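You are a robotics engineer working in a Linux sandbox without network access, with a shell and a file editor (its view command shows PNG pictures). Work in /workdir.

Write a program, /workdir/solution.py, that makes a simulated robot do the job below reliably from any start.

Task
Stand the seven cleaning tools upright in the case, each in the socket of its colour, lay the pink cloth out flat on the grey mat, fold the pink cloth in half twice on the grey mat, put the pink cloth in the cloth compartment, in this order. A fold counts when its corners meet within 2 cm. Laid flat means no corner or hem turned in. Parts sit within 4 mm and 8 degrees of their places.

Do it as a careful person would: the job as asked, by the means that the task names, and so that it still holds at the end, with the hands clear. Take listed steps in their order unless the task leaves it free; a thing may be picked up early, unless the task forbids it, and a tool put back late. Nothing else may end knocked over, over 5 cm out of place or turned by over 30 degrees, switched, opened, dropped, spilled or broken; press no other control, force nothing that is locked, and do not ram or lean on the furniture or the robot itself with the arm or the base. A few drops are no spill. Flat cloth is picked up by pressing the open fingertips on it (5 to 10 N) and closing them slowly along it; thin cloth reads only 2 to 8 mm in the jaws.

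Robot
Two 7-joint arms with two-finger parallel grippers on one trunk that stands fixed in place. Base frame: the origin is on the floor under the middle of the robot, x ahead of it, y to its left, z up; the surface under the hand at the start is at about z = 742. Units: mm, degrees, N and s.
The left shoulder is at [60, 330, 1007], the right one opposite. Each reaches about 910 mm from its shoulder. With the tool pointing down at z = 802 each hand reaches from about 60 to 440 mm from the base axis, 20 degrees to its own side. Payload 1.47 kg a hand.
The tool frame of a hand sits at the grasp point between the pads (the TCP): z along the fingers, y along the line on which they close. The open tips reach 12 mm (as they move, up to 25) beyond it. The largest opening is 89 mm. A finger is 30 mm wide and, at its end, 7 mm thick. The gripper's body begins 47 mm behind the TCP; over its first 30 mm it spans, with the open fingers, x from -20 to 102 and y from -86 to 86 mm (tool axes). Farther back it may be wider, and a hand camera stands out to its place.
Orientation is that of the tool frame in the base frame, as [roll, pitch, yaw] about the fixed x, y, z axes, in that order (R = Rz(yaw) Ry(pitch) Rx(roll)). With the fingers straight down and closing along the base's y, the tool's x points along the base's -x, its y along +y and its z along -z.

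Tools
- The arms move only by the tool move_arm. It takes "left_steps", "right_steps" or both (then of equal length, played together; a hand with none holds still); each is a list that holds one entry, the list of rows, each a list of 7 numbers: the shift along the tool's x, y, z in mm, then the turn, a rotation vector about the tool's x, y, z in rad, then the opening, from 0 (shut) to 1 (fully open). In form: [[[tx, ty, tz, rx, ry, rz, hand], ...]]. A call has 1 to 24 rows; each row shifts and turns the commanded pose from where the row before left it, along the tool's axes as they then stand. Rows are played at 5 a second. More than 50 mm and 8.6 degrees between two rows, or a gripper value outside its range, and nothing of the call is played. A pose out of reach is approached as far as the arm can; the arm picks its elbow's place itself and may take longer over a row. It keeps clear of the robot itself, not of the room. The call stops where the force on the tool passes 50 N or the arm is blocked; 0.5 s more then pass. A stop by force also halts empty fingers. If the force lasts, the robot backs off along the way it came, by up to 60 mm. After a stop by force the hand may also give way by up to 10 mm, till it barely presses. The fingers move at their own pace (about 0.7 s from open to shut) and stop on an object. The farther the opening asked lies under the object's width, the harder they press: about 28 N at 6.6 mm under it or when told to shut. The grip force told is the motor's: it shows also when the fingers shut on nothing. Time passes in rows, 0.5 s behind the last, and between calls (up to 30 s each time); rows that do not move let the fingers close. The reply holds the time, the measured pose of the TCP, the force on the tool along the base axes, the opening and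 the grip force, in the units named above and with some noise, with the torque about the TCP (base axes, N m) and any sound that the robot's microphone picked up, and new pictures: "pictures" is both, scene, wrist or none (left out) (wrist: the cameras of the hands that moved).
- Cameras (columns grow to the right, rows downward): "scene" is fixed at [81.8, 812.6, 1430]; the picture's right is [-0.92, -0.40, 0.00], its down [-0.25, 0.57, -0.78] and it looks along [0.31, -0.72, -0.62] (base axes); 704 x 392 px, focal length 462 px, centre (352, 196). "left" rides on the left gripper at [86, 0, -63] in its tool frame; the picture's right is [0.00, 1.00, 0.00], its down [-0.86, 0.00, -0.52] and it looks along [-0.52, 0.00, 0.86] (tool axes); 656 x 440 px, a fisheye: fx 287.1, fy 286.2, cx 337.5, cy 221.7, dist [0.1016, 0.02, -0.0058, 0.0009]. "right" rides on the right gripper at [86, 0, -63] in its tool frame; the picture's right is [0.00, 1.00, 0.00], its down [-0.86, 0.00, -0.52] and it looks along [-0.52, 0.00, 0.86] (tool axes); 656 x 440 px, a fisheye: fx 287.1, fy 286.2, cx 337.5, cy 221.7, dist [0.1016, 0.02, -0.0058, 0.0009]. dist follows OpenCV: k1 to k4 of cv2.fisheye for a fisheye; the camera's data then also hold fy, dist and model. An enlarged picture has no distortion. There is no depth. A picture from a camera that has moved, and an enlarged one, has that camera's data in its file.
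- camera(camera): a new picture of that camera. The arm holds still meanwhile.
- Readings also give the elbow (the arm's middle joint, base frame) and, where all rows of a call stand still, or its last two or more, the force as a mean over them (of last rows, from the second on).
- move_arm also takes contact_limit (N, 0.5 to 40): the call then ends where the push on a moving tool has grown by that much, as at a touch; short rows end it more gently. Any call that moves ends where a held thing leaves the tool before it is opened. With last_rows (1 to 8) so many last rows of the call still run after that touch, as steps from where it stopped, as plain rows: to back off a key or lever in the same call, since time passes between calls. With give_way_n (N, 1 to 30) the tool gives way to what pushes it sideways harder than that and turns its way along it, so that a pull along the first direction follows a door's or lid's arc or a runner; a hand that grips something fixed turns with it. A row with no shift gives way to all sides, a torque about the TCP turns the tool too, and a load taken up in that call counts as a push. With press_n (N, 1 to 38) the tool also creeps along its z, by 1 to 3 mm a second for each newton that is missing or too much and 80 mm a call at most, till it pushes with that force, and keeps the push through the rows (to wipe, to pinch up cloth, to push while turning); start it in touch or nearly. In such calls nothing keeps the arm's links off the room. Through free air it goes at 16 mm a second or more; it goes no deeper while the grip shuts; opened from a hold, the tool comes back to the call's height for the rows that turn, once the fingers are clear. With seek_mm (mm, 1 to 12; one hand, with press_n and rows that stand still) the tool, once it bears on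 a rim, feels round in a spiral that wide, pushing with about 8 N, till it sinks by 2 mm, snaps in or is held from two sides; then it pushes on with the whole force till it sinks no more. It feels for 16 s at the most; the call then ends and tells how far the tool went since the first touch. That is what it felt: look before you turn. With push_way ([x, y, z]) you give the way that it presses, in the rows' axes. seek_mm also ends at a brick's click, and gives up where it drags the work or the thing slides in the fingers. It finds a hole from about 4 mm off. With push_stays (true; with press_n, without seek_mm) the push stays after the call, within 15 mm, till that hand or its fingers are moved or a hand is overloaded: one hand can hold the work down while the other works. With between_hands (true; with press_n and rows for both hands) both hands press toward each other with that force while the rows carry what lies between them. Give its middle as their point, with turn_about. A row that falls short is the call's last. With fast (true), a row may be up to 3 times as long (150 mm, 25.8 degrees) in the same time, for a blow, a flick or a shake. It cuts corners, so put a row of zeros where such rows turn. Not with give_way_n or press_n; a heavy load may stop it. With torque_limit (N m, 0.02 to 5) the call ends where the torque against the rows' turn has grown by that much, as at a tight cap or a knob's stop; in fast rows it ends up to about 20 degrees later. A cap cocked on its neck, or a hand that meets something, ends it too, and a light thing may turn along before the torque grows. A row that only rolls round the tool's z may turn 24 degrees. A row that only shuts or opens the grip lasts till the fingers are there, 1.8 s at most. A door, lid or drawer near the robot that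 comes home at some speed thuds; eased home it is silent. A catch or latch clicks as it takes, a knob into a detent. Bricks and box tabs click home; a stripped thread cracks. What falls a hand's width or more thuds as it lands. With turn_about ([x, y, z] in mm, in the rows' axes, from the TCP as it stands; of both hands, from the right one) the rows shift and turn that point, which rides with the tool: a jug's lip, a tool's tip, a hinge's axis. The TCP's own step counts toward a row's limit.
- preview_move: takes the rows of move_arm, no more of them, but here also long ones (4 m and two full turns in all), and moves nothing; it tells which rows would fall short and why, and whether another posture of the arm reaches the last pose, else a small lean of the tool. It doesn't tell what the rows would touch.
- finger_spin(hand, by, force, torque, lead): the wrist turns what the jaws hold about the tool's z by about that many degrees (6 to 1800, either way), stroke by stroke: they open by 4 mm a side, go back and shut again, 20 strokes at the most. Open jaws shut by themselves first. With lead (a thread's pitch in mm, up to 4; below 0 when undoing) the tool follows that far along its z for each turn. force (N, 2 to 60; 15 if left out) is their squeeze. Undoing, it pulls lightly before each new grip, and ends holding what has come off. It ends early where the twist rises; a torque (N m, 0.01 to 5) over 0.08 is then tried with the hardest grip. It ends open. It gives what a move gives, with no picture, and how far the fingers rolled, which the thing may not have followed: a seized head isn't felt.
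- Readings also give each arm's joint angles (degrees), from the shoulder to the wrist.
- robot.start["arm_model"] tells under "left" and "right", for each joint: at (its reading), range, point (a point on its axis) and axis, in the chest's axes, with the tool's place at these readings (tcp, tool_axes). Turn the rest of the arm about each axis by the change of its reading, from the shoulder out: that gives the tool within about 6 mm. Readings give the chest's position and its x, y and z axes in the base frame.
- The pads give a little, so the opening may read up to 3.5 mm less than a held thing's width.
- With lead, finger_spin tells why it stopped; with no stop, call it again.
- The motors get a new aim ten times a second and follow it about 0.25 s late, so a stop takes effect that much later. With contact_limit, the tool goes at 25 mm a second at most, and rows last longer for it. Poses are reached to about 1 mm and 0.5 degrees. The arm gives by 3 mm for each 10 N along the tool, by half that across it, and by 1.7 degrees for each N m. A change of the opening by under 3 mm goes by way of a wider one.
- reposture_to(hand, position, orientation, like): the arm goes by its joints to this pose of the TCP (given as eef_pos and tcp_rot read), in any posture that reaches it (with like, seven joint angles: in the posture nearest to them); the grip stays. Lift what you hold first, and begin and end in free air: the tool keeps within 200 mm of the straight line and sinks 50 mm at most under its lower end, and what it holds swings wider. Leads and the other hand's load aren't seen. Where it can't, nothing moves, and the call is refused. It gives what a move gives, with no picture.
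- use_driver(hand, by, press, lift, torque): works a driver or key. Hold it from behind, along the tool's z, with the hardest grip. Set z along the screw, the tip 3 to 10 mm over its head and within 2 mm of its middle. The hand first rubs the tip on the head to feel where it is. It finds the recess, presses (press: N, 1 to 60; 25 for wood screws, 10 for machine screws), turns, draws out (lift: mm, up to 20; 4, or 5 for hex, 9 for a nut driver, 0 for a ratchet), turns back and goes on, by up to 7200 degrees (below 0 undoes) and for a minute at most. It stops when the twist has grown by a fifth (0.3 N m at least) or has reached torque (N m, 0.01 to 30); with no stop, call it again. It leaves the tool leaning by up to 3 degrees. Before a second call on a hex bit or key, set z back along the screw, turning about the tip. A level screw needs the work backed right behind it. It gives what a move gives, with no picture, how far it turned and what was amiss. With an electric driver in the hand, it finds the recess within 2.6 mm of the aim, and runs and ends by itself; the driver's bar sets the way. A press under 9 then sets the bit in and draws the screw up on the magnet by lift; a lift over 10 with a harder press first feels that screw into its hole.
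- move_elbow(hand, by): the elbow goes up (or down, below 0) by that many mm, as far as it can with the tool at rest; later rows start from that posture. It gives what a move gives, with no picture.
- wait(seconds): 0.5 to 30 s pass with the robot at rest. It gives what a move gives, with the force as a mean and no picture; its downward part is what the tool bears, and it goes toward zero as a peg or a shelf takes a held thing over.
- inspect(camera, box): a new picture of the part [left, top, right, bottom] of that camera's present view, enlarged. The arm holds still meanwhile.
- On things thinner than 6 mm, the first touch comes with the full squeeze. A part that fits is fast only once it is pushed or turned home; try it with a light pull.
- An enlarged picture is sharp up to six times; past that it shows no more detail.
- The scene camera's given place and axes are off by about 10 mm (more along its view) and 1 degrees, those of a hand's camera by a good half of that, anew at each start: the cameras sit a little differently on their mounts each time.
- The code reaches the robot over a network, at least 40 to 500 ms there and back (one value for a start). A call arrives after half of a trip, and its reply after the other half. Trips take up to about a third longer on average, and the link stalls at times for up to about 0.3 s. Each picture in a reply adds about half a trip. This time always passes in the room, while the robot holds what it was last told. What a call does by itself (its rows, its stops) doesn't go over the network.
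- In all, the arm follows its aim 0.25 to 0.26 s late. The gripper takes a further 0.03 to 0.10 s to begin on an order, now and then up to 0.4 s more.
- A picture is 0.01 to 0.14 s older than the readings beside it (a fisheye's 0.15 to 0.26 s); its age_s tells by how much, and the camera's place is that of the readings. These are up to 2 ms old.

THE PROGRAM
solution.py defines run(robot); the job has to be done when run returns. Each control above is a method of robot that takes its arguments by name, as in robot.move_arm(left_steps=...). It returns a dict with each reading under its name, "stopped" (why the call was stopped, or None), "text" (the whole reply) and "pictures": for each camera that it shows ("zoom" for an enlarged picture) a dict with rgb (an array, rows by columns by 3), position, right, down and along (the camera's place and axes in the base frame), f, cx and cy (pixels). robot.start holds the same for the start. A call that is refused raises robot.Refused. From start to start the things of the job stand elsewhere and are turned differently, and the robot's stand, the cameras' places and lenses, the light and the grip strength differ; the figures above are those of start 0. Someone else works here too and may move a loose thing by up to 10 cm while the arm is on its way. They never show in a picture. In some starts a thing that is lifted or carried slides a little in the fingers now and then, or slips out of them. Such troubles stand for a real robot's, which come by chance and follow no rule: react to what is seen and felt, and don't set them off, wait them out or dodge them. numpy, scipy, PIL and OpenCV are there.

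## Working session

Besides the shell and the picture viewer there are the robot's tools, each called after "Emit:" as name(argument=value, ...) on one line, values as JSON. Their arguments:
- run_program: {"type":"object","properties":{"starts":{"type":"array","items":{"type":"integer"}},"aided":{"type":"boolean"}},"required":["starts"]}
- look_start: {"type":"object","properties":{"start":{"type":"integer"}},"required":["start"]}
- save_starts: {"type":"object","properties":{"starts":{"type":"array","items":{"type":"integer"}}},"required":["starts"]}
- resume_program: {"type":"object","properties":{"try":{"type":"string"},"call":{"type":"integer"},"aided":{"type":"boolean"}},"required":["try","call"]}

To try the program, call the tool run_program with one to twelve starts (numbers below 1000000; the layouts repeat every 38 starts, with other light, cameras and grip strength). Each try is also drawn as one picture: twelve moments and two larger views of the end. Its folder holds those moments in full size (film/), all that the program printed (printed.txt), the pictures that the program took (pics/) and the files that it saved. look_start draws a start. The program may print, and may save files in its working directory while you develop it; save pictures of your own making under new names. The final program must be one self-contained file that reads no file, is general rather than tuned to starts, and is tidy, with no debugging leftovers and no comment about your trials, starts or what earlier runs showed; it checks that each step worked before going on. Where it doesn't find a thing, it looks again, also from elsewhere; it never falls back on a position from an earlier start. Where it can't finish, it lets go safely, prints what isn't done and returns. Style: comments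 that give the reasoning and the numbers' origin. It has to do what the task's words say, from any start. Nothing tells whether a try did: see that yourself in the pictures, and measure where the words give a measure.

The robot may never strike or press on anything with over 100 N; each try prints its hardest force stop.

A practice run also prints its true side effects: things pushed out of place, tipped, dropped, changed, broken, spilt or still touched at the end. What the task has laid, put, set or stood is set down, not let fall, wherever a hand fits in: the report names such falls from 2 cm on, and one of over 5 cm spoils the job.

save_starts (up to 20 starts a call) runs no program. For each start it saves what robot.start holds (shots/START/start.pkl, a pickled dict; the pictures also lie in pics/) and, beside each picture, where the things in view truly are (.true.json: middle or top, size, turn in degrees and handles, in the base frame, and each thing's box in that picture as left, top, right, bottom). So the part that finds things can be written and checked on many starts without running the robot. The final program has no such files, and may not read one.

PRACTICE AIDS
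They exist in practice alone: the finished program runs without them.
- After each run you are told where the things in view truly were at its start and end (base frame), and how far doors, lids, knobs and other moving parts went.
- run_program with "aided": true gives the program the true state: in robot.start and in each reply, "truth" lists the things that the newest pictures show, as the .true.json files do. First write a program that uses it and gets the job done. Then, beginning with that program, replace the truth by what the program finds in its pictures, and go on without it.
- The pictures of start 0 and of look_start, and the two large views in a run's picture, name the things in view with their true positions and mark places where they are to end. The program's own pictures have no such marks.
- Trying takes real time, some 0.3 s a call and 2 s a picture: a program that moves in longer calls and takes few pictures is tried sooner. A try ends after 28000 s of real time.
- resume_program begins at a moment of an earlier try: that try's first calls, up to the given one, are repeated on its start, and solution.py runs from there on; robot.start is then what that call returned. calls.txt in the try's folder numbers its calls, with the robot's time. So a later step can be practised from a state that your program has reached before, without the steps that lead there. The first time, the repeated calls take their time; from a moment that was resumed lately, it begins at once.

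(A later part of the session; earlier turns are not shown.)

View /workdir/w/a.png

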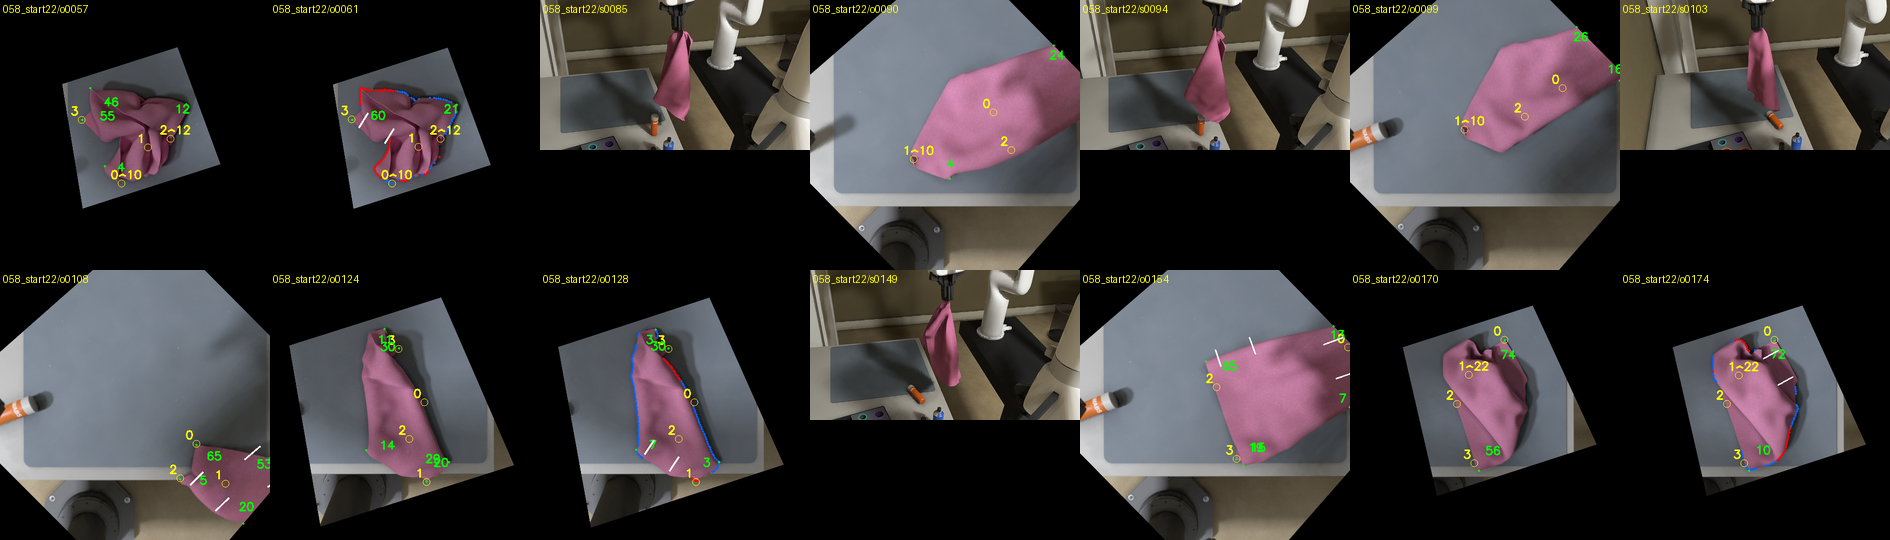

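```bash
cd /workdir; wc -l src/*.py; cat src/10_base.py src/20_rig.py
```

```text
   243 src/10_base.py
   210 src/20_rig.py
   142 src/30_find.py
   133 src/32_toolsee.py
   225 src/35_site.py
   233 src/40_tools.py
   180 src/50_clothsee.py
   237 src/55_handling.py
   319 src/60_cloth.py
   155 src/65_fold.py
    36 src/70_run.py
  2113 total
"""Packs the cleaning kit: seven tools into their sockets, then the cloth, spread and folded.

Everything is found with the two hand cameras, which are first calibrated on the case's
coloured rings. Every step is a loop of look, act, look again, so a thing that was moved or
that slipped is simply found anew. Lengths are in mm and angles in degrees, in the base frame.
"""
import itertools
from contextlib import suppress
from dataclasses import dataclass, replace
from functools import cached_property, lru_cache

import cv2
import numpy as np
from scipy.ndimage import gaussian_filter1d, map_coordinates, maximum_filter1d
from scipy.optimize import least_squares
from scipy.spatial import cKDTree
from scipy.spatial.transform import Rotation

# ------------------------------------------------------------------------------------------
# The workplace and the things (sizes as measured; their places are always looked for)
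# ------------------------------------------------------------------------------------------
TABLE_Z = 740.0
MAT_Z = 742.0
MAT_SIZE = np.array([380.0, 360.0])
TABLE_FROM_MAT = np.array([[-210.0, -192.0], [320.0, 650.0]])     # its corners; a wall is behind
CASE_SIZE = np.array([298.0, 188.0])
CASE_TOP = 770.0
CASE_FLOOR = 746.0
COMPARTMENT_AT = np.array([55.0, 0.0])     # in the case's axes, x along its length
COMPARTMENT_SIZE = 180.0
RING_WIDTH = 4.0
SOCKET_PLAY = 1.0                   # a socket's radius exceeds its tool's by this much
CLOTH_SIZE = 275.0                  # as it lies; it stretches to 280
HALF = CLOTH_SIZE / 2
CLOTH_HUE = 335.0
UP = np.array([0.0, 0.0, 1.0])


@dataclass(frozen=True)
class Kind:
    """A cleaning tool: a coloured cylinder with a neutral top, and the socket it belongs in."""
    name: str
    hue: float          # of body and ring, in white light
    socket: tuple       # in the case's axes
    radius: float
    rims: tuple         # (radius, height) of each edge round it, from the top of the body up

    @property
    def body(self):
        return self.rims[0][1]

    @property
    def height(self):
        return self.rims[-1][1]

    @property
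    def shoulder(self):
        """The height up to which it has its full width."""
        return max(height for radius, height in self.rims if radius >= self.radius)


KINDS = (       # in packing order: those held lowest go first, while there is most room
    Kind("green gel pot", 129, (-69, 23), 18, ((18.3, 44), (18.3, 54.5), (16.8, 56))),
    Kind("purple dropper bottle", 268, (-122, -62), 13, ((13, 52), (7, 58.5), (7, 68), (2.5, 79))),
    Kind("yellow keyboard brush", 42, (-69, 69), 10, ((10, 58), (8.2, 66), (8, 86))),
    Kind("blue screen spray", 222, (-122, 62), 16, ((16, 74), (8, 82), (6, 86), (6, 96), (5, 97))),
    Kind("teal lens pen", 181, (-69, -69), 9.5, ((9.8, 64), (9.8, 74.5), (8.3, 76))),
    Kind("orange swab tube", 19, (-69, -26), 12, ((12.3, 72), (12.3, 82.5), (10.8, 84))),
    Kind("red air duster", 2, (-122, 0), 17, ((17, 82), (8, 90), (6, 94), (6, 104), (5, 105))),
)


class Setback(Exception):
    """A step did not go as planned; its caller makes things safe, looks and tries again."""


class FellShort(Setback):
    """An arm could not get to its pose, or was held off by the other one."""


class NoRoom(Setback):
    """No way to do a step has both room and reach; nothing has moved yet."""


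class Astray(Setback):
    """The cloth has to be brought back to the middle of the mat."""


class Slipped(Setback):
    """What a hand held has left it."""


# ------------------------------------------------------------------------------------------
# Geometry
# ------------------------------------------------------------------------------------------
def toward(angle):
    """The level unit vector (or vectors) with that bearing."""
    angle = np.radians(angle)
    return np.stack([np.cos(angle), np.sin(angle)], axis=-1)


def bearing(vector):
    return float(np.degrees(np.arctan2(vector[1], vector[0])))


def wrap(angle, middle=0.0, period=360.0):
    """The equivalent angle nearest to middle."""
    return (angle - middle + period / 2) % period - period / 2 + middle


def length(vectors):
    return np.linalg.norm(vectors, axis=-1)


def unit(vectors):
    return vectors / np.maximum(np.linalg.norm(vectors, axis=-1, keepdims=True), 1e-9)


def at_height(points, z):
    points = np.asarray(points, float)[..., :2]
    return np.concatenate([points, np.full(points.shape[:-1] + (1,), float(z))], axis=-1)


def outside(*excess):
    """The distance from a box or cylinder, given by how much a point exceeds each extent."""
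    excess = np.array(excess)
    return np.linalg.norm(np.maximum(excess, 0), axis=0) + np.minimum(excess.max(axis=0), 0)


@dataclass(frozen=True)
class Frame:
    """Where something lies on the table and how it is turned."""
    middle: np.ndarray
    turn: float

    def to_base(self, local):
        return self.middle + np.asarray(local) @ toward([self.turn, self.turn + 90])

    def to_local(self, points):
        return (np.asarray(points)[..., :2] - self.middle) @ toward([self.turn, self.turn + 90]).T

    def corners(self, size):
        return self.to_base(np.array([[-1, -1], [1, -1], [1, 1], [-1, 1]]) * size / 2)


@dataclass(frozen=True)
class Pose:
    """A hand's pose. From straight down, with its camera on the side that yaw points to, the
    fingers swing out along the level vector lean, by as many degrees as that is long. Unlike
    roll, pitch and yaw these numbers blend smoothly, and yaw tells which way the wrist turns."""
    tcp: np.ndarray
    yaw: float
    lean: np.ndarray = (0.0, 0.0)

    @cached_property
    def axes(self):
        swing = Rotation.from_rotvec([self.lean[1], -self.lean[0], 0], degrees=True)
        return (swing * Rotation.from_euler("xz", [180, self.yaw], degrees=True)).as_matrix()

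    @classmethod
    def putting(cls, local, point, yaw, lean=(0.0, 0.0)):
        """The pose that puts a point given in the tool's axes on a point in the room."""
        return cls(point - cls(point, yaw, lean).axes @ local, yaw, lean)

    def __add__(self, shift):
        return Pose(self.tcp + shift, self.yaw, self.lean)

    def moved_with(self, start, end):
        """The same pose on a thing that has moved from one frame on the table to another."""
        turn = Frame(np.zeros(2), end.turn - start.turn)
        return Pose(at_height(end.to_base(start.to_local(self.tcp)), self.tcp[2]),
                    self.yaw + turn.turn, turn.to_base(self.lean))

    def to_base(self, local):
        return self.tcp + np.asarray(local) @ self.axes.T

    def to_local(self, points):
        return (points - self.tcp) @ self.axes


# ------------------------------------------------------------------------------------------
# Pictures
# ------------------------------------------------------------------------------------------
class View:
    """A picture with its camera, corrected by mount (a shift and a turn in the camera's axes)
    and by white (the colour in which it shows a neutral surface)."""

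    def __init__(self, picture, mount, white=1.0):
        self.picture, self.white = picture, white
        given = np.array([picture["right"], picture["down"], picture["along"]])
        self.position = picture["position"] + mount[:3] @ given
        self.axes = Rotation.from_rotvec(mount[3:] @ given, degrees=True).apply(given)
        self.focal = np.array([picture["f"], picture.get("fy", picture["f"])])
        self.centre = np.array([picture["cx"], picture["cy"]]) - 0.75       # as array indices
        self.size = np.array(picture["rgb"].shape[1::-1])

    @cached_property
    def rgb(self):
        return (np.asarray(self.picture["rgb"]) / self.white).astype(np.float32)

    def _image_radius(self, angle):
        if self.picture.get("model") != "fisheye":
            return np.tan(np.minimum(angle, 1.5))
        return angle * np.polyval([*self.picture["dist"][::-1], 1.0], angle ** 2)

    def project(self, points):
        seen = (np.asarray(points) - self.position) @ self.axes.T
        angle = np.arctan2(length(seen[..., :2]), seen[..., 2])
        return self.centre + self.focal * unit(seen[..., :2]) * self._image_radius(angle)[..., None]

    def on_level(self, pixels, z):
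        """Where the rays of these pixels meet the level z."""
        offset = (pixels - self.centre) / self.focal
        angles = np.linspace(0, 1.5, 1500)
        angle = np.interp(length(offset), self._image_radius(angles), angles)[..., None]
        rays = np.concatenate([unit(offset) * np.sin(angle), np.cos(angle)], axis=-1) @ self.axes
        return self.position + rays * (z - self.position[2]) / rays[..., 2:]

    def shows(self, points):
        pixels = self.project(points)
        return np.all((pixels >= 0) & (pixels <= self.size - 1), axis=-1)

    def sample(self, image, points):
        """A one-channel image's values where these points appear (0 outside the picture)."""
        pixels = self.project(points)
        return map_coordinates(image, [pixels[..., 1], pixels[..., 0]], order=1)

    def resample(self, image, grid):
        """The image as it falls on a grid of points, such as that of level_grid."""
        pixels = self.project(grid).astype(np.float32)
        return cv2.remap(image, pixels[..., 0], pixels[..., 1], cv2.INTER_LINEAR)


def level_grid(middle, half, z, pitch):
    """A square of points round middle; x grows with the column and y with the row."""
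    steps = np.arange(-half, half + pitch / 2, pitch)
    return at_height(np.stack(np.meshgrid(steps, steps), axis=-1) + middle[:2], z)


def peak(image):
    return np.unravel_index(np.argmax(image), image.shape)


# ------------------------------------------------------------------------------------------
# The robot
# ------------------------------------------------------------------------------------------
OPEN = 89.0
STRIDE = 48.0       # mm and degrees per row, just under the limits of move_arm
SWING = 8.3
ROWS_PER_CALL = 24
TIP = np.array([0.0, 0.0, 25.0])    # between the fingertips of a hand opened by up to 40 mm
# From the arm model: the last bend lies 247 mm behind the TCP and 76 mm off the tool's axis,
# and gets at most 649 mm from the shoulder. Near that end the arm is slow, so less is used.
WRIST_BACK, WRIST_ASIDE, ARM_LENGTH = 247.0, 76.0, 636.0
UPPER_ARM, FOREARM, ARM_FOLDED = 297.0, 352.0, 200.0
NEAREST = 250.0         # the hand meets its own arm when it comes much nearer to the shoulder
WRIST_TURN = 160.0      # the last joint turns 175 degrees either way; the elbow's swing uses some
EASY_POSTURE = [-20, -27, 0, 130, 0, 75, 0]     # elbow up, wrist mid-range


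class Hand:
    """One arm with its gripper and camera."""

    def __init__(self, rig, name, side):
        self.rig, self.name, self.side = rig, name, side
        self.shoulder = np.array([60.0, 330.0 * side, 1007.0])
        self.asked_gap = OPEN
        self.mount, self.white = np.zeros(6), np.ones(3)
        view = View(rig.robot.start["pictures"][name], self.mount)
        self.camera_at = self.pose.to_local(view.position)
        self.camera_axes = view.axes @ self.pose.axes

    def reading(self, name):
        return self.rig.reply[f"{self.name}_{name}"]

    @property
    def gap(self):
        return self.reading("finger_gap")

    @property
    def pose(self):
        tcp = np.array(self.reading("eef_pos"), float)
        axes = Rotation.from_euler("xyz", self.reading("tcp_rot"), degrees=True).as_matrix()
        lean = np.degrees(np.arccos(np.clip(-axes[2, 2], -1, 1))) * toward(bearing(axes[:, 2]))
        upright = Rotation.from_rotvec([-lean[1], lean[0], 0], degrees=True)
        # The last joint tells how far the wrist is wound up from the arm's own direction.
        wound = self.heading(tcp) + self.side * self.reading("joint angles")[6]
        return Pose(tcp, wrap(bearing(upright.apply(axes[:, 0])), wound), lean)

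    @property
    def tip(self):
        return self.pose.to_base(TIP)

    @property
    def rest_pose(self):
        """High, near and on its own side: out of the other hand's way and view."""
        return Pose(np.array([360.0, 500.0 * self.side, 1030.0]), 25.0 * self.side)

    def heading(self, point):
        return bearing(point[:2] - self.shoulder[:2])

    def reaches(self, pose, spare=0.0):
        back = pose.to_local(self.shoulder) + WRIST_BACK * UP
        span = np.hypot(back[2], length(back[:2]) - WRIST_ASIDE)
        wound = abs(wrap(pose.yaw - self.heading(pose.tcp)))
        # With the hand in line with the forearm the wrist would have to flip, so keep it bent.
        # The raised elbow makes the forearm up to 62 degrees steeper than the arm as a whole.
        bend = (np.degrees(np.arctan2(length(back[:2]) - WRIST_ASIDE, -back[2]))
                - np.interp(span, [200, 400, 600, 650], [62, 55, 28, 10]))
        clear = length((pose.to_base(-120 * UP) - self.shoulder)[:2]) >= NEAREST
        return ARM_FOLDED <= span <= ARM_LENGTH - spare and wound <= WRIST_TURN and bend >= 12 and clear

    def to(self, pose=None, gap=None, stride=STRIDE, rows=1):
        """One leg of a move. Those of the two hands are played together when joined by |."""
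        return {self: (pose, gap, stride, rows)}

    def tip_pose(self, point, yaw, lean=(0.0, 0.0)):
        """The fingertips at point, with a lean as near to this one as the arm allows."""
        for extra in sorted(range(-45, 91, 3), key=abs):
            pose = Pose.putting(TIP, point, yaw, lean + extra * toward(self.heading(point)))
            if self.reaches(pose):
                return pose
        raise Setback(f"the {self.name} hand can't reach {np.round(point)}")

    def raised(self, pose, by):
        """That pose higher up, leaning out further if the arm needs it."""
        return self.tip_pose(pose.to_base(TIP) + by * UP, pose.yaw, pose.lean)

    def view_pose(self, target, distance, slant=0.0, twist=0.0, above=14.0, aside=0.0):
        """A pose whose camera sees target from that distance, from slant degrees off the
        vertical on the shoulder's side (or as near to that as the arm gets) and aside to the right.
        The target shows above the picture's middle, since the fingers fill the lower part."""
        heading = self.heading(target)
        sight = np.array([0, -np.sin(np.radians(above)), np.cos(np.radians(above))]) @ self.camera_axes
        upright = Pose(target, heading + twist).axes @ sight
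        own_lean = np.degrees(np.arccos(-upright[2])) * unit(upright[:2])
        for further, angle in itertools.product((0, 50, 100, 150, 200),
                                                sorted(range(-36, 57, 4), key=lambda a: abs(a - slant))):
            pose = Pose.putting(self.camera_at + (distance + further) * sight, target, heading + twist,
                                angle * toward(heading) + aside * toward(heading + 90) - own_lean)
            if self.reaches(pose, spare=10):
                return pose
        raise Setback(f"the {self.name} hand can't get a view of {np.round(target)}")

    def look(self):
        return View(self.rig.robot.camera(camera=self.name)["pictures"][self.name], self.mount, self.white)

    def look_closely(self, points):
        """An enlarged picture that takes in these points, as far as they are in view."""
        pose = self.pose
        right, down, along = self.camera_axes @ pose.axes.T
        whole = View(dict(self.rig.robot.start["pictures"][self.name], right=right, down=down,
                          along=along, position=pose.to_base(self.camera_at)), self.mount)
        pixels = whole.project(points).reshape(-1, 2)
        low = np.clip(pixels.min(axis=0) - 4, 0, whole.size - 40)
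        high = np.clip(pixels.max(axis=0) + 4, low + 39, whole.size - 1)
        reply = self.rig.robot.inspect(camera=self.name, box=[int(v) for v in (*low, *high)])
        return View(reply["pictures"]["zoom"], self.mount, self.white)


class Rig:
    """Turns poses into the robot's rows and keeps its latest readings."""

    def __init__(self, robot):
        self.robot = robot
        self.reply = robot.start
        self.left, self.right = self.hands = Hand(self, "left", 1), Hand(self, "right", -1)

    def other(self, hand):
        return self.right if hand is self.left else self.left

    def _rows(self, legs):
        """Rows for each hand that takes part, and the pose that each row ends in."""
        hands = [hand for hand in self.hands if any(hand in leg for leg in legs)]
        states = {hand: [np.r_[hand.pose.tcp, hand.pose.yaw, hand.pose.lean, hand.asked_gap]]
                  for hand in hands}
        for leg in legs:
            ends = {hand: states[hand][-1].copy() for hand in hands}
            count = 1
            for hand, (pose, gap, stride, rows) in leg.items():
                if pose is not None:
                    ends[hand][:6] = *pose.tcp, wrap(pose.yaw, hand.heading(pose.tcp)), *pose.lean
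                if gap is not None:
                    ends[hand][6] = gap
                change = ends[hand] - states[hand][-1]
                count = max(count, rows, length(change[:3]) / stride,
                            (abs(change[3]) + length(change[4:6])) / SWING)
            for hand in hands:
                states[hand] += list(np.linspace(states[hand][-1], ends[hand], int(np.ceil(count)) + 1)[1:])
        rows, poses = {}, {}
        for hand in hands:
            path = [Pose(state[:3], state[3], state[4:6]) for state in states[hand]]
            rows[hand] = [np.r_[a.to_local(b.tcp), Rotation.from_matrix(a.axes.T @ b.axes).as_rotvec(),
                                np.clip(state[6] / OPEN, 0, 1)].round(6).tolist()
                          for a, b, state in zip(path, path[1:], states[hand][1:])]
            poses[hand] = path[1:]
        return rows, poses

    def _raise_elbows(self, legs):
        """Move by move an elbow sags outward. Reaching out from there would wind the shoulder
        up to its stop, so the elbow is raised before a long move."""
        for hand in self.hands:
            goals = [leg[hand][0] for leg in legs if hand in leg and leg[hand][0]]
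            lift, roll = np.radians(hand.reading("joint angles")[1:3])
            sag = np.degrees(np.arcsin(abs(np.sin(lift) * np.sin(roll))))
            wound_up = lift < 0 and np.cos(roll) < 0
            if sag > 20 and not wound_up and any(length(goal.tcp - hand.pose.tcp) > 100 for goal in goals):
                self.reply = self.robot.move_elbow(hand=hand.name, by=200)

    def move(self, *legs, **options):
        """Plays the legs. Returns whether a touch (contact_limit) ended them early; any other
        early end is a Setback."""
        if not options:
            self._raise_elbows(legs)
        rows, poses = self._rows(legs)
        count = len(next(iter(rows.values())))
        # Rows go on from the commanded pose, which a loaded arm misses by up to 1 mm per N.
        leeway = {hand: 15 + length(np.array(hand.reading("force"))) for hand in rows}
        for first in range(0, count, ROWS_PER_CALL):
            last = min(first + ROWS_PER_CALL, count)
            steps = {f"{hand.name}_steps": [rows[hand][first:last]] for hand in rows}
            self.reply = self.robot.move_arm(**steps, **options)
            stopped = self.reply["stopped"]
            if stopped and ("as much as was asked" in stopped or "seek_mm" in options):
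                return True
            if stopped:
                raise (Slipped if "left the tool" in stopped else Setback)(stopped)
            for hand in rows:
                # A row out of reach ends a call without a stop. Pressing moves the hand too.
                if "press_n" not in options and length(hand.pose.tcp - poses[hand][last - 1].tcp) > leeway[hand]:
                    raise FellShort(f"the {hand.name} arm fell short")
                hand.asked_gap = rows[hand][last - 1][6] * OPEN
        return False

    def settle(self):
        """The arm lags by 0.25 s and a picture is as old again, so wait before measuring."""
        self.reply = self.robot.wait(seconds=0.5)

    def rest(self, hand):
        """Takes an empty hand up and aside, and undoes any twist that its arm has gathered."""
        pose = hand.rest_pose
        if hand.pose.tcp[2] < 940:
            with suppress(FellShort):       # the other arm may be overhead
                self.move(hand.to(hand.raised(hand.pose, 950 - hand.pose.tcp[2])))
        twist = np.abs(np.subtract(hand.reading("joint angles"), EASY_POSTURE))[[0, 2, 4, 6]]
        if np.any(twist > [120, 90, 70, 130]):
            angles = Rotation.from_matrix(pose.axes).as_euler("xyz", degrees=True)
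            self.reply = self.robot.reposture_to(hand=hand.name, position=pose.tcp.tolist(),
                                                 orientation=angles.tolist(), like=EASY_POSTURE)
        if length(hand.pose.tcp - pose.tcp) > 20 or hand.asked_gap < OPEN - 1:
            self.move(hand.to(pose, OPEN))
```

```bash
cd /workdir; cat src/50_clothsee.py src/55_handling.py
```

```text
# ------------------------------------------------------------------------------------------
# Seeing the cloth
# ------------------------------------------------------------------------------------------
OUTLINE_PITCH = 0.5


def pinkness(view):
    """Above 0 on the cloth. Red exceeds green there by a fifth of their sum or more, in light
    and in shade; unlike on the red and the purple tool, blue lies between the two."""
    red, green, blue = cv2.split(cv2.GaussianBlur(view.rgb, (0, 0), 0.7))
    excess = red - green
    return np.minimum.reduce([excess - 0.13 * (red + green) - 3,
                              4 * (blue - green - 0.06 * excess), 2 * (red - blue) + 0.3 * excess])


@dataclass
class Corner:
    """A sharp, jutting point of the cloth's outline."""
    along: float            # how far round the outline it is
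    at: np.ndarray
    sides: np.ndarray       # unit vectors away from the point, forward and back along the outline
    runs: np.ndarray        # how far the outline keeps about straight along each of them
    blunt: float            # how far the outline stays behind the point where the sides meet
    height: float

    @property
    def promise(self):
        """From 0 to 1: how much this looks like one of the cloth's own corners, lying free.
        Those are sharp and square with straight hems, where a fold is rounded and raised."""
        angle = np.degrees(np.arccos(np.clip(self.sides[0] @ self.sides[1], -1, 1)))
        return (np.exp(-((angle - 88) / 25) ** 2 - (self.blunt / 1.6) ** 2 - (self.height / 8) ** 2)
                * np.sqrt(np.prod(np.clip(self.runs / 45, 0, 1))))


class Outline:
    """The cloth's outline, anticlockwise, as it falls on the level z that the cloth lies on."""

    def __init__(self, points, z=MAT_Z):
        self.points, self.z = points, z
        self.heights = np.zeros(len(points))
        self.share = cv2.contourArea(points.astype(np.float32)) / CLOTH_SIZE ** 2
        self.middle = (points.min(axis=0) + points.max(axis=0)) / 2

    @classmethod
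    def seen(cls, view, middle, half, z=MAT_Z):
        """The outline of the largest pink patch within half of middle, or None."""
        pitch = max(OUTLINE_PITCH, half / 600)
        grid = level_grid(middle, half, z, pitch)
        pink = view.resample(pinkness(view), grid) > 0
        contours, _ = cv2.findContours(pink.astype(np.uint8), cv2.RETR_EXTERNAL, cv2.CHAIN_APPROX_NONE)
        contour = max(contours, key=cv2.contourArea, default=None)
        if contour is None or cv2.contourArea(contour) * pitch ** 2 < 0.05 * CLOTH_SIZE ** 2:
            return None
        if cv2.contourArea(contour, oriented=True) < 0:
            contour = contour[::-1]
        points = gaussian_filter1d(grid[contour[:, 0, 1], contour[:, 0, 0], :2], 1.0, axis=0, mode="wrap")
        way = np.r_[0, np.cumsum(length(np.diff(points, axis=0)))]
        even = np.arange(0, way[-1], OUTLINE_PITCH)
        return cls(np.stack([np.interp(even, way, column) for column in points.T], axis=1), z)

    def grown(self, margin):
        """The outline's points, that much further out, on its level."""
        forward = unit(np.roll(self.points, -6, axis=0) - np.roll(self.points, 6, axis=0))
        return at_height(self.points + margin * forward[:, ::-1] * [1, -1], self.z)

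    def measure_heights(self, view, others):
        """Each point of the outline lies somewhere on its ray in the view that it came from:
        no lower than where that ray first runs over pink in all the other views."""
        levels = np.arange(0.0, 41.0, 2.0)
        feet = self.grown(-1.5)
        rays = (view.position - feet) / (view.position[2] - self.z)
        points = feet + levels[:, None, None] * rays
        pink = np.all([(other.sample(pinkness(other), points) > 0) | ~other.shows(points) for other in others], axis=0)
        pink[-1] = True
        self.heights = levels[np.argmax(pink, axis=0)]

    def still_in(self, view):
        """Whether all the pink in a later view can belong to a cloth within this outline."""
        grid = level_grid(self.middle, 260, self.z, 4.0)
        pink = grid[view.resample(pinkness(view), grid) > 0]
        polygon = self.points[::8].astype(np.float32)
        # A heap is up to 60 mm high, so each ray is followed that far up.
        rays = (view.position - pink) / (view.position[2] - self.z)
        within = [any(cv2.pointPolygonTest(polygon, tuple((foot + height * ray)[:2]), True) > -8
                      for height in (0, 20, 40, 60)) for foot, ray in zip(pink[::7], rays[::7])]
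        return len(within) > 10 and np.mean(within) > 0.93

    def _indices(self, along, start, stop):
        steps = (along + np.arange(start, stop, np.sign(stop - start) * OUTLINE_PITCH)) / OUTLINE_PITCH
        return np.rint(steps).astype(int) % len(self.points)

    def _stretch(self, along, start, stop):
        """The outline from start to stop mm beyond a point on it (negative: before it)."""
        return self.points[self._indices(along, start, stop)]

    @cached_property
    def corners(self):
        reach = int(5 / OUTLINE_PITCH)
        chords = (np.roll(self.points, -reach, axis=0) - self.points) @ [1, 1j]
        bend = np.degrees(np.angle(chords * np.roll(chords, reach).conj()))
        corners = []
        for index in np.flatnonzero((bend > 35) & (bend == maximum_filter1d(bend, 2 * reach, mode="wrap"))):
            along, anchors, sides, runs = index * OUTLINE_PITCH, [], [], []
            for way in (1, -1):
                near, far = self._stretch(along, 2.5 * way, 10 * way), self._stretch(along, 2.5 * way, 330 * way)
                side = unit(near[-4:].mean(axis=0) - near[:4].mean(axis=0))
                # A hem may curve gently; it has ended where it has swerved by 30 degrees.
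                swerved = unit(far[reach:] - far[:-reach]) @ side < np.cos(np.radians(30))
                anchors.append(near.mean(axis=0))
                sides.append(side)
                runs.append(5 + OUTLINE_PITCH * np.argmax(np.r_[swerved, True]))
            meet = anchors[0] + sides[0] * np.linalg.lstsq(np.c_[sides[0], -sides[1]], anchors[1] - anchors[0], rcond=None)[0][0]
            corners.append(Corner(along, self.points[index], np.array(sides), np.array(runs),
                                  length(self._stretch(along, -4, 4) - meet).min(),
                                  np.percentile(self.heights[self._indices(along, -14, 14)], 70)))
        return sorted(corners, key=lambda corner: -corner.promise)

    def edge(self, along):
        """The frame at a point of the outline whose x points inward, and how unfit the edge is
        there to be pinched: 0 where it is straight and on the ground, 1 where that is doubtful."""
        piece = self._stretch(along, -22, 22)
        frame = Frame(piece[22:-22].mean(axis=0), bearing(piece[-1] - piece[0]) + 90)
        return frame, np.ptp(frame.to_local(piece)[:, 0]) / 10 + self.heights[self._indices(along, -22, 22)].mean() / 12

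    def hems(self):
        """Each pair of corners that a whole, fairly straight hem could join, in the outline's order."""
        for first, second in itertools.permutations(self.corners, 2):
            way = (second.along - first.along) % (len(self.points) * OUTLINE_PITCH)
            chord = length(second.at - first.at)
            if chord > CLOTH_SIZE - 25 and way < min(chord + 15, CLOTH_SIZE + 25):
                yield first, second

    @cached_property
    def quad(self):
        """The four corners, anticlockwise, in which lines along the sides of a flat or folded
        cloth meet."""
        box = cv2.boxPoints(cv2.minAreaRect(self.points.astype(np.float32)))
        quad = box[np.argsort([bearing(point - box.mean(axis=0)) for point in box])].astype(float)
        for _ in range(2):
            normals, distances = [], []
            for start, end in zip(quad, np.roll(quad, -1, axis=0)):
                side = Frame((start + end) / 2, bearing(end - start))
                along, inward = side.to_local(self.points).T
                near = (np.abs(along) < 0.4 * length(end - start)) & (inward < side.to_local(self.middle)[1] / 2)
                slope, offset = np.polyfit(along[near], inward[near], 1) if near.sum() > 20 else (0, 0)
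                normals.append(toward(side.turn + np.degrees(np.arctan(slope)) + 90))
                distances.append(normals[-1] @ side.to_base((0, offset)))
            quad = np.array([np.linalg.solve([normals[k - 1], normals[k]], [distances[k - 1], distances[k]])
                             for k in range(4)])
        return quad

    @property
    def sides(self):
        """The lengths of the quad's sides; side k runs from its corner k to the next."""
        return length(np.roll(self.quad, -1, axis=0) - self.quad)

    @property
    def missing(self):
        """How far the cloth stays behind each corner of the quad."""
        return cKDTree(self.points).query(self.quad)[0]

    def mid_side(self, k):
        """The frame on the outline half way along a side of the quad, its x pointing across.
        What a hem lacks in length has gone into ridges, which show as kinks in the outline."""
        middles = (self.quad + np.roll(self.quad, -1, axis=0)) / 2
        frame = Frame(middles[k % 4], bearing(middles[(k + 2) % 4] - middles[k % 4]))
        inward, along = frame.to_local(self.points).T
        start, end = along[inward < 25].min(), along[inward < 25].max()
        stations = np.linspace(start + 20, end - 20, 35)
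        edge = np.array([inward[np.abs(along - station) < 1].min() for station in stations])
        kinks = np.abs(np.diff(edge) - np.median(np.diff(edge))) ** 3 + 0.01
        lacking = np.clip(CLOTH_SIZE + 5 - (end - start), 0, 16) * (end - start > 1.5 * HALF)
        shift = lacking / 2 * np.average(np.repeat([-1, 1], 17), weights=kinks)
        return Frame(frame.to_base((edge[13:22].mean(), stations[17] + shift)), frame.turn)

    def side_before(self, turn):
        """The side of the quad from which the cloth extends with about that bearing."""
        return int(np.argmin((self.quad + np.roll(self.quad, -1, axis=0)) @ toward(turn)))


# ------------------------------------------------------------------------------------------
# Pinching cloth up, carrying it and laying it down
# ------------------------------------------------------------------------------------------
PINCH_GAP = 45.0    # from a narrower start, the pleat is too low to be held
FOLD_GAP = 54.0     # for two layers
HOVER = 55.0
PRESS, DRAW = 8.0, 5.0      # N on the cloth, to pinch it and to slide it
THINNEST = 0.7      # the fingers read under 0.3 mm on nothing and over 1 mm on cloth


def together(poses, rise=0.0, **options):
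    """One leg of a move for several hands; a hand whose pose is None stays where it is."""
    return {hand: hand.to(pose and pose + rise * UP, **options)[hand] for hand, pose in poses.items()}


def arm_clearance(poses, gap):
    """The room between the two hands and arms (55 mm in radius, elbows up) at these poses."""
    shapes = []
    for hand, pose in poses.items():
        back = pose.to_local(hand.shoulder)
        wrist = pose.to_base(at_height(WRIST_ASIDE * unit(back[:2]), -WRIST_BACK))
        span, out = length(wrist - hand.shoulder), unit(wrist - hand.shoulder)
        along = (UPPER_ARM ** 2 - FOREARM ** 2 + span ** 2) / (2 * span)
        elbow = hand.shoulder + along * out + np.sqrt(max(UPPER_ARM ** 2 - along ** 2, 0)) * unit(UP - out[2] * out)
        links = np.r_[np.linspace(pose.to_base(-WRIST_BACK * UP), wrist, 4), np.linspace(wrist, elbow, 14)]
        shapes.append([(pose.to_base(hand_points(hand, gap)[::3]), 0), (links, 55)])
    return min(cKDTree(a).query(b)[0].min() - radius_a - radius_b
               for (a, radius_a), (b, radius_b) in itertools.product(*shapes))


def pleat_poses(edge, tilts):
    """(cost, pose) for the ways to pinch a pleat into an edge, closing along it. Tilted inward,
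    the fingers stand on their outer corners, just within the edge; otherwise on the inner ones."""
    for (rank, tilt), side in itertools.product(enumerate(tilts), (1, -1)):
        corner, inside = (-15, 6) if tilt > 0 else (15, 26 + tilt / 3)
        yield rank, Pose.putting(np.array([side * corner, 0, finger_reach(PINCH_GAP)]),
                                 at_height(edge.to_base((inside, 0)), MAT_Z),
                                 edge.turn + 90 - 90 * side, tilt * toward(edge.turn))


@dataclass(frozen=True)
class Hold:
    """The hands' poses on the cloth, with a frame between them whose x points to where the
    cloth is to trail from them, and the share of a path's lean that there is room for."""
    frame: Frame
    poses: dict
    leaning: float = 1.0

    def moved(self, frame):
        """The same hold in another frame, which it gets to by the shorter turn."""
        frame = Frame(frame.middle, wrap(frame.turn, self.frame.turn))
        return Hold(frame, {hand: pose.moved_with(self.frame, frame) for hand, pose in self.poses.items()}, self.leaning)

    def at(self, frame, back=0.0, height=0.0, lean=0.0):
        """The poses when the hold is back short of another frame and that much higher, with
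        the fingers leaning toward the trailing cloth as nearly as the arms allow."""
        poses = {}
        for hand, pose in self.moved(frame).poses.items():
            tip = pose.to_base(TIP) + at_height(back * toward(frame.turn), height)
            # One hand alone can turn the other way round instead.
            if len(self.poses) > 1 and abs(pose.yaw - hand.heading(tip)) > WRIST_TURN:
                raise Setback(f"the {hand.name} wrist can't turn that far")
            poses[hand] = hand.tip_pose(tip, pose.yaw, pose.lean + self.leaning * lean * toward(frame.turn))
        return poses

    @property
    def present(self):
        """Where the frame of a one-handed hold has been taken to by now."""
        (hand, pose), = self.poses.items()
        start, now = (Frame(each.to_base(TIP)[:2], each.yaw) for each in (pose, hand.pose))
        return Frame(now.to_base(start.to_local(self.frame.middle)), self.frame.turn + now.turn - start.turn)

    @property
    def width(self):
        return length(np.subtract(*(pose.to_base(TIP)[:2] for pose in self.poses.values())))

    def widened(self, by):
        """The same hold with each hand that much further from the middle."""
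        middle = np.mean([pose.to_base(TIP) for pose in self.poses.values()], axis=0)
        return replace(self, poses={hand: pose + by * unit(at_height(pose.to_base(TIP) - middle, 0))
                                    for hand, pose in self.poses.items()})


class Handler:
    """The motions that all work on the cloth is made of."""

    def __init__(self, site):
        self.site, self.rig = site, site.rig

    # -------------------------------------------------------------------------- planning
    def crowding(self, poses, gap=0.0):
        """0 where the hands have ample room at these poses, and infinite where they have none."""
        for hand, pose in poses.items():
            if (not hand.reaches(pose) or abs(wrap(pose.yaw - hand.heading(pose.tcp))) > WRIST_TURN - 14
                    or self.site.clearance((pose + 6 * UP).to_base(hand_points(hand, gap))) < 5):
                return np.inf
        room = arm_clearance(poses, gap) if len(poses) > 1 else np.inf
        return max(40 - room, 0) / 10 if room > 15 else np.inf

    def pinches(self, options, gap=FOLD_GAP):
        """(cost, poses) for the combinations of each hand's options that there is room for."""
        usable = [[(cost, hand, Pose(pose.tcp, wrap(pose.yaw, hand.heading(pose.tcp)), pose.lean)) for cost, pose in choices
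                   if self.holding(hand) or hand.reaches(pose + 50 * UP) and self.crowding({hand: pose}, gap) == 0][:6]
                  for hand, choices in options.items()]
        for combination in itertools.product(*usable):
            poses = {hand: pose for _, hand, pose in combination}
            cost = sum(cost + (wrap(pose.yaw - hand.heading(pose.tcp)) / 170) ** 4 for cost, hand, pose in combination)
            cost += self.crowding(poses, gap)
            if len(poses) > 1 and arm_clearance({hand: pose + (0 if self.holding(hand) else HOVER) * UP
                                                 for hand, pose in poses.items()}, gap) < 5:
                continue
            if cost < np.inf:
                yield cost, poses

    def place(self, turn, shape, stations):
        """The cost and the best frame with that turn for laying down a shape: well within the
        mat, and with each hand's stations (given in that frame too) in its easy reach."""
        mat, turned = self.site.mat, Frame(np.zeros(2), turn)
        middles = level_grid(mat.middle, 190, 0, 5).reshape(-1, 1, 3)[..., :2]
        on_mat = mat.to_local(middles + turned.to_base(shape))
        rim = MAT_SIZE / 2 - np.abs(on_mat)
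        cost = ((np.maximum(35 - rim, 0) / 25) ** 2 + (np.maximum(15 - rim, 0) / 4) ** 2).sum(axis=(1, 2))
        cost += length(on_mat.mean(axis=1)) / 300
        for hand, points in stations.items():
            distance = length(middles + turned.to_base(points) - hand.shoulder[:2])
            cost += ((np.maximum(distance - 660, 0) / 50) ** 2 + (np.maximum(310 - distance, 0) / 25) ** 2).sum(axis=1)
        return cost.min(), Frame(middles[np.argmin(cost), 0], turn)

    def choose(self, plans, path, purpose):
        """Hold and goal of the best (cost, hold, goal), counting the room along the path too."""
        least, best = np.inf, None
        plans = [(cost + 4 * (1 - leaning), replace(hold, leaning=leaning), goal)
                 for cost, hold, goal in plans for leaning in (1, 0.6, 0.2)]
        for cost, hold, goal in sorted(plans, key=lambda plan: plan[0]):
            if cost >= least:
                break
            with suppress(Setback):
                cost += max(self.crowding(hold.at(goal, *station)) for station in (path[0], *path[-2:]))
                if cost < least:
                    least, best = cost, (hold, goal)
        if best is None:
            raise NoRoom(f"there is no room to {purpose}")
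        return best

    # -------------------------------------------------------------------------- moving
    def holding(self, hand):
        return hand.asked_gap < 1 and hand.gap > THINNEST

    def check_hold(self, hands):
        if not all(self.holding(hand) for hand in hands):
            raise Slipped("the cloth is not between the fingers")

    def hover(self, hold, outline, gap=PINCH_GAP):
        """Brings the open hands over their places and makes sure that the cloth is still there."""
        hands = [hand for hand in self.rig.hands if hand in hold.poses and not self.holding(hand)]
        for hand in self.rig.hands:
            if hand not in hold.poses and not self.holding(hand):
                self.rig.rest(hand)
        # The hand that is over the mat goes first, and each comes in from its own side.
        for hand in sorted(hands, key=lambda hand: length(hand.tip[:2] - outline.middle)):
            self.site.travel(hand, hold.widened(15).at(hold.frame, height=HOVER + 15)[hand], gap)
        self.rig.settle()
        if len(hands) == len(hold.poses) and not outline.still_in(hands[-1].look()):
            raise Setback("the cloth is no longer where it was")
        return {hand: hold.poses[hand] for hand in hands}

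    def press(self, poses, force):
        self.rig.move(together(poses, 30, stride=20), together(poses, 15, stride=15))
        self.rig.move(together(poses, 5, stride=10))
        self.rig.move(together(dict.fromkeys(poses), rows=8), press_n=force)

    def gather(self, hands, force=PRESS, slide=np.zeros(3)):
        """Closes the pressing fingers slowly, while the hand slides so far, and lifts a little."""
        rig = self.rig
        rig.move(together({hand: hand.pose + slide for hand in hands}, gap=0, rows=10),
                 together(dict.fromkeys(hands), rows=2), press_n=force)
        closed = {hand: hand.pose for hand in hands}
        rig.move(together(closed, 10, stride=5), together(closed, 30, stride=15))
        self.check_hold(hands)

    def pinch(self, poses):
        self.press(poses, PRESS)
        self.gather(poses)

    def hoist(self, hold, goal, back, height, over):
        """Lifts the cloth till it hangs, moving over it by that much so as not to drag it, and
        takes it to where laying it down begins."""
        start, end = hold.frame.to_base((over, 0)), goal.to_base((back, 0))
        frames = [Frame(start + share * (end - start), hold.frame.turn + share * (goal.turn - hold.frame.turn))
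                  for share in np.linspace(0, 1, 6 if len(hold.poses) > 1 else 2)]
        self.rig.move(together(hold.at(hold.frame, over / 2, height / 2), stride=25),
                      *(together(hold.at(frame, 0, height), stride=25) for frame in frames))
        self.check_hold(hold.poses)

    def stretch(self, hold, goal, back, height):
        """Moves the hands apart till the cloth between them is taut, and eases it a little."""
        if not self.rig.move(together(hold.widened(45).at(goal, back, height), stride=4), contact_limit=2):
            raise Slipped("the cloth did not come taut")
        taut = Hold(goal, {hand: hand.pose for hand in hold.poses})
        hold = hold.widened((taut.width - hold.width - 4) / 2)
        self.rig.move(together(hold.at(goal, back, height)))
        return hold

    def lay(self, hold, goal, path):
        """Lets the cloth come to rest, then draws it down along the path."""
        rig = self.rig
        rig.move(together(hold.at(goal, *path[0]), stride=25), together(dict.fromkeys(hold.poses), rows=3))
        rig.move(*(together(hold.at(goal, *station), stride=np.clip(before[1] / 8, 10, 25))
                   for before, station in zip(path, path[1:])))
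        self.check_hold(hold.poses)

    def release(self, hands):
        """Opens the fingers a little and rises. Leaning fingers first draw out sideways, or the
        lower one would lift the cloth again."""
        poses, drawn = {hand: hand.pose + 6 * UP for hand in hands}, {}
        for hand, pose in poses.items():
            across = unit(at_height(pose.axes[:, 1], 0))
            drawn[hand] = hand.raised(pose + -75 * (pose.axes[:, 2] @ across) * across, 4)
        self.rig.move(together(poses, gap=20, rows=3), together(drawn, stride=10))
        self.rig.move(together({hand: hand.raised(pose, 80) for hand, pose in drawn.items()}, stride=25))

    def draw(self, hands, frame, ahead, apart=0.0, gap=None):
        """Draws the cloth that trails from the frame along under the pressing fingers, which
        may also move apart, and takes the hands off it."""
        def present():
            return Hold(frame, {hand: hand.pose for hand in hands})

        self.rig.move(together(present().widened(apart).at(frame, -ahead), gap=gap, stride=5), press_n=DRAW)
        self.rig.move(together(present().at(frame, height=20), stride=10), together(present().at(frame, height=95)))

    def unpinch(self, hold, goal):
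        """Undoes pinches: while they press, the leading fingers draw the pleats out."""
        self.rig.move(together(hold.at(goal, 0, 7), stride=6))
        self.rig.move(together(dict.fromkeys(hold.poses), rows=5), press_n=DRAW)
        self.draw(hold.poses, goal, 24, gap=50)
```

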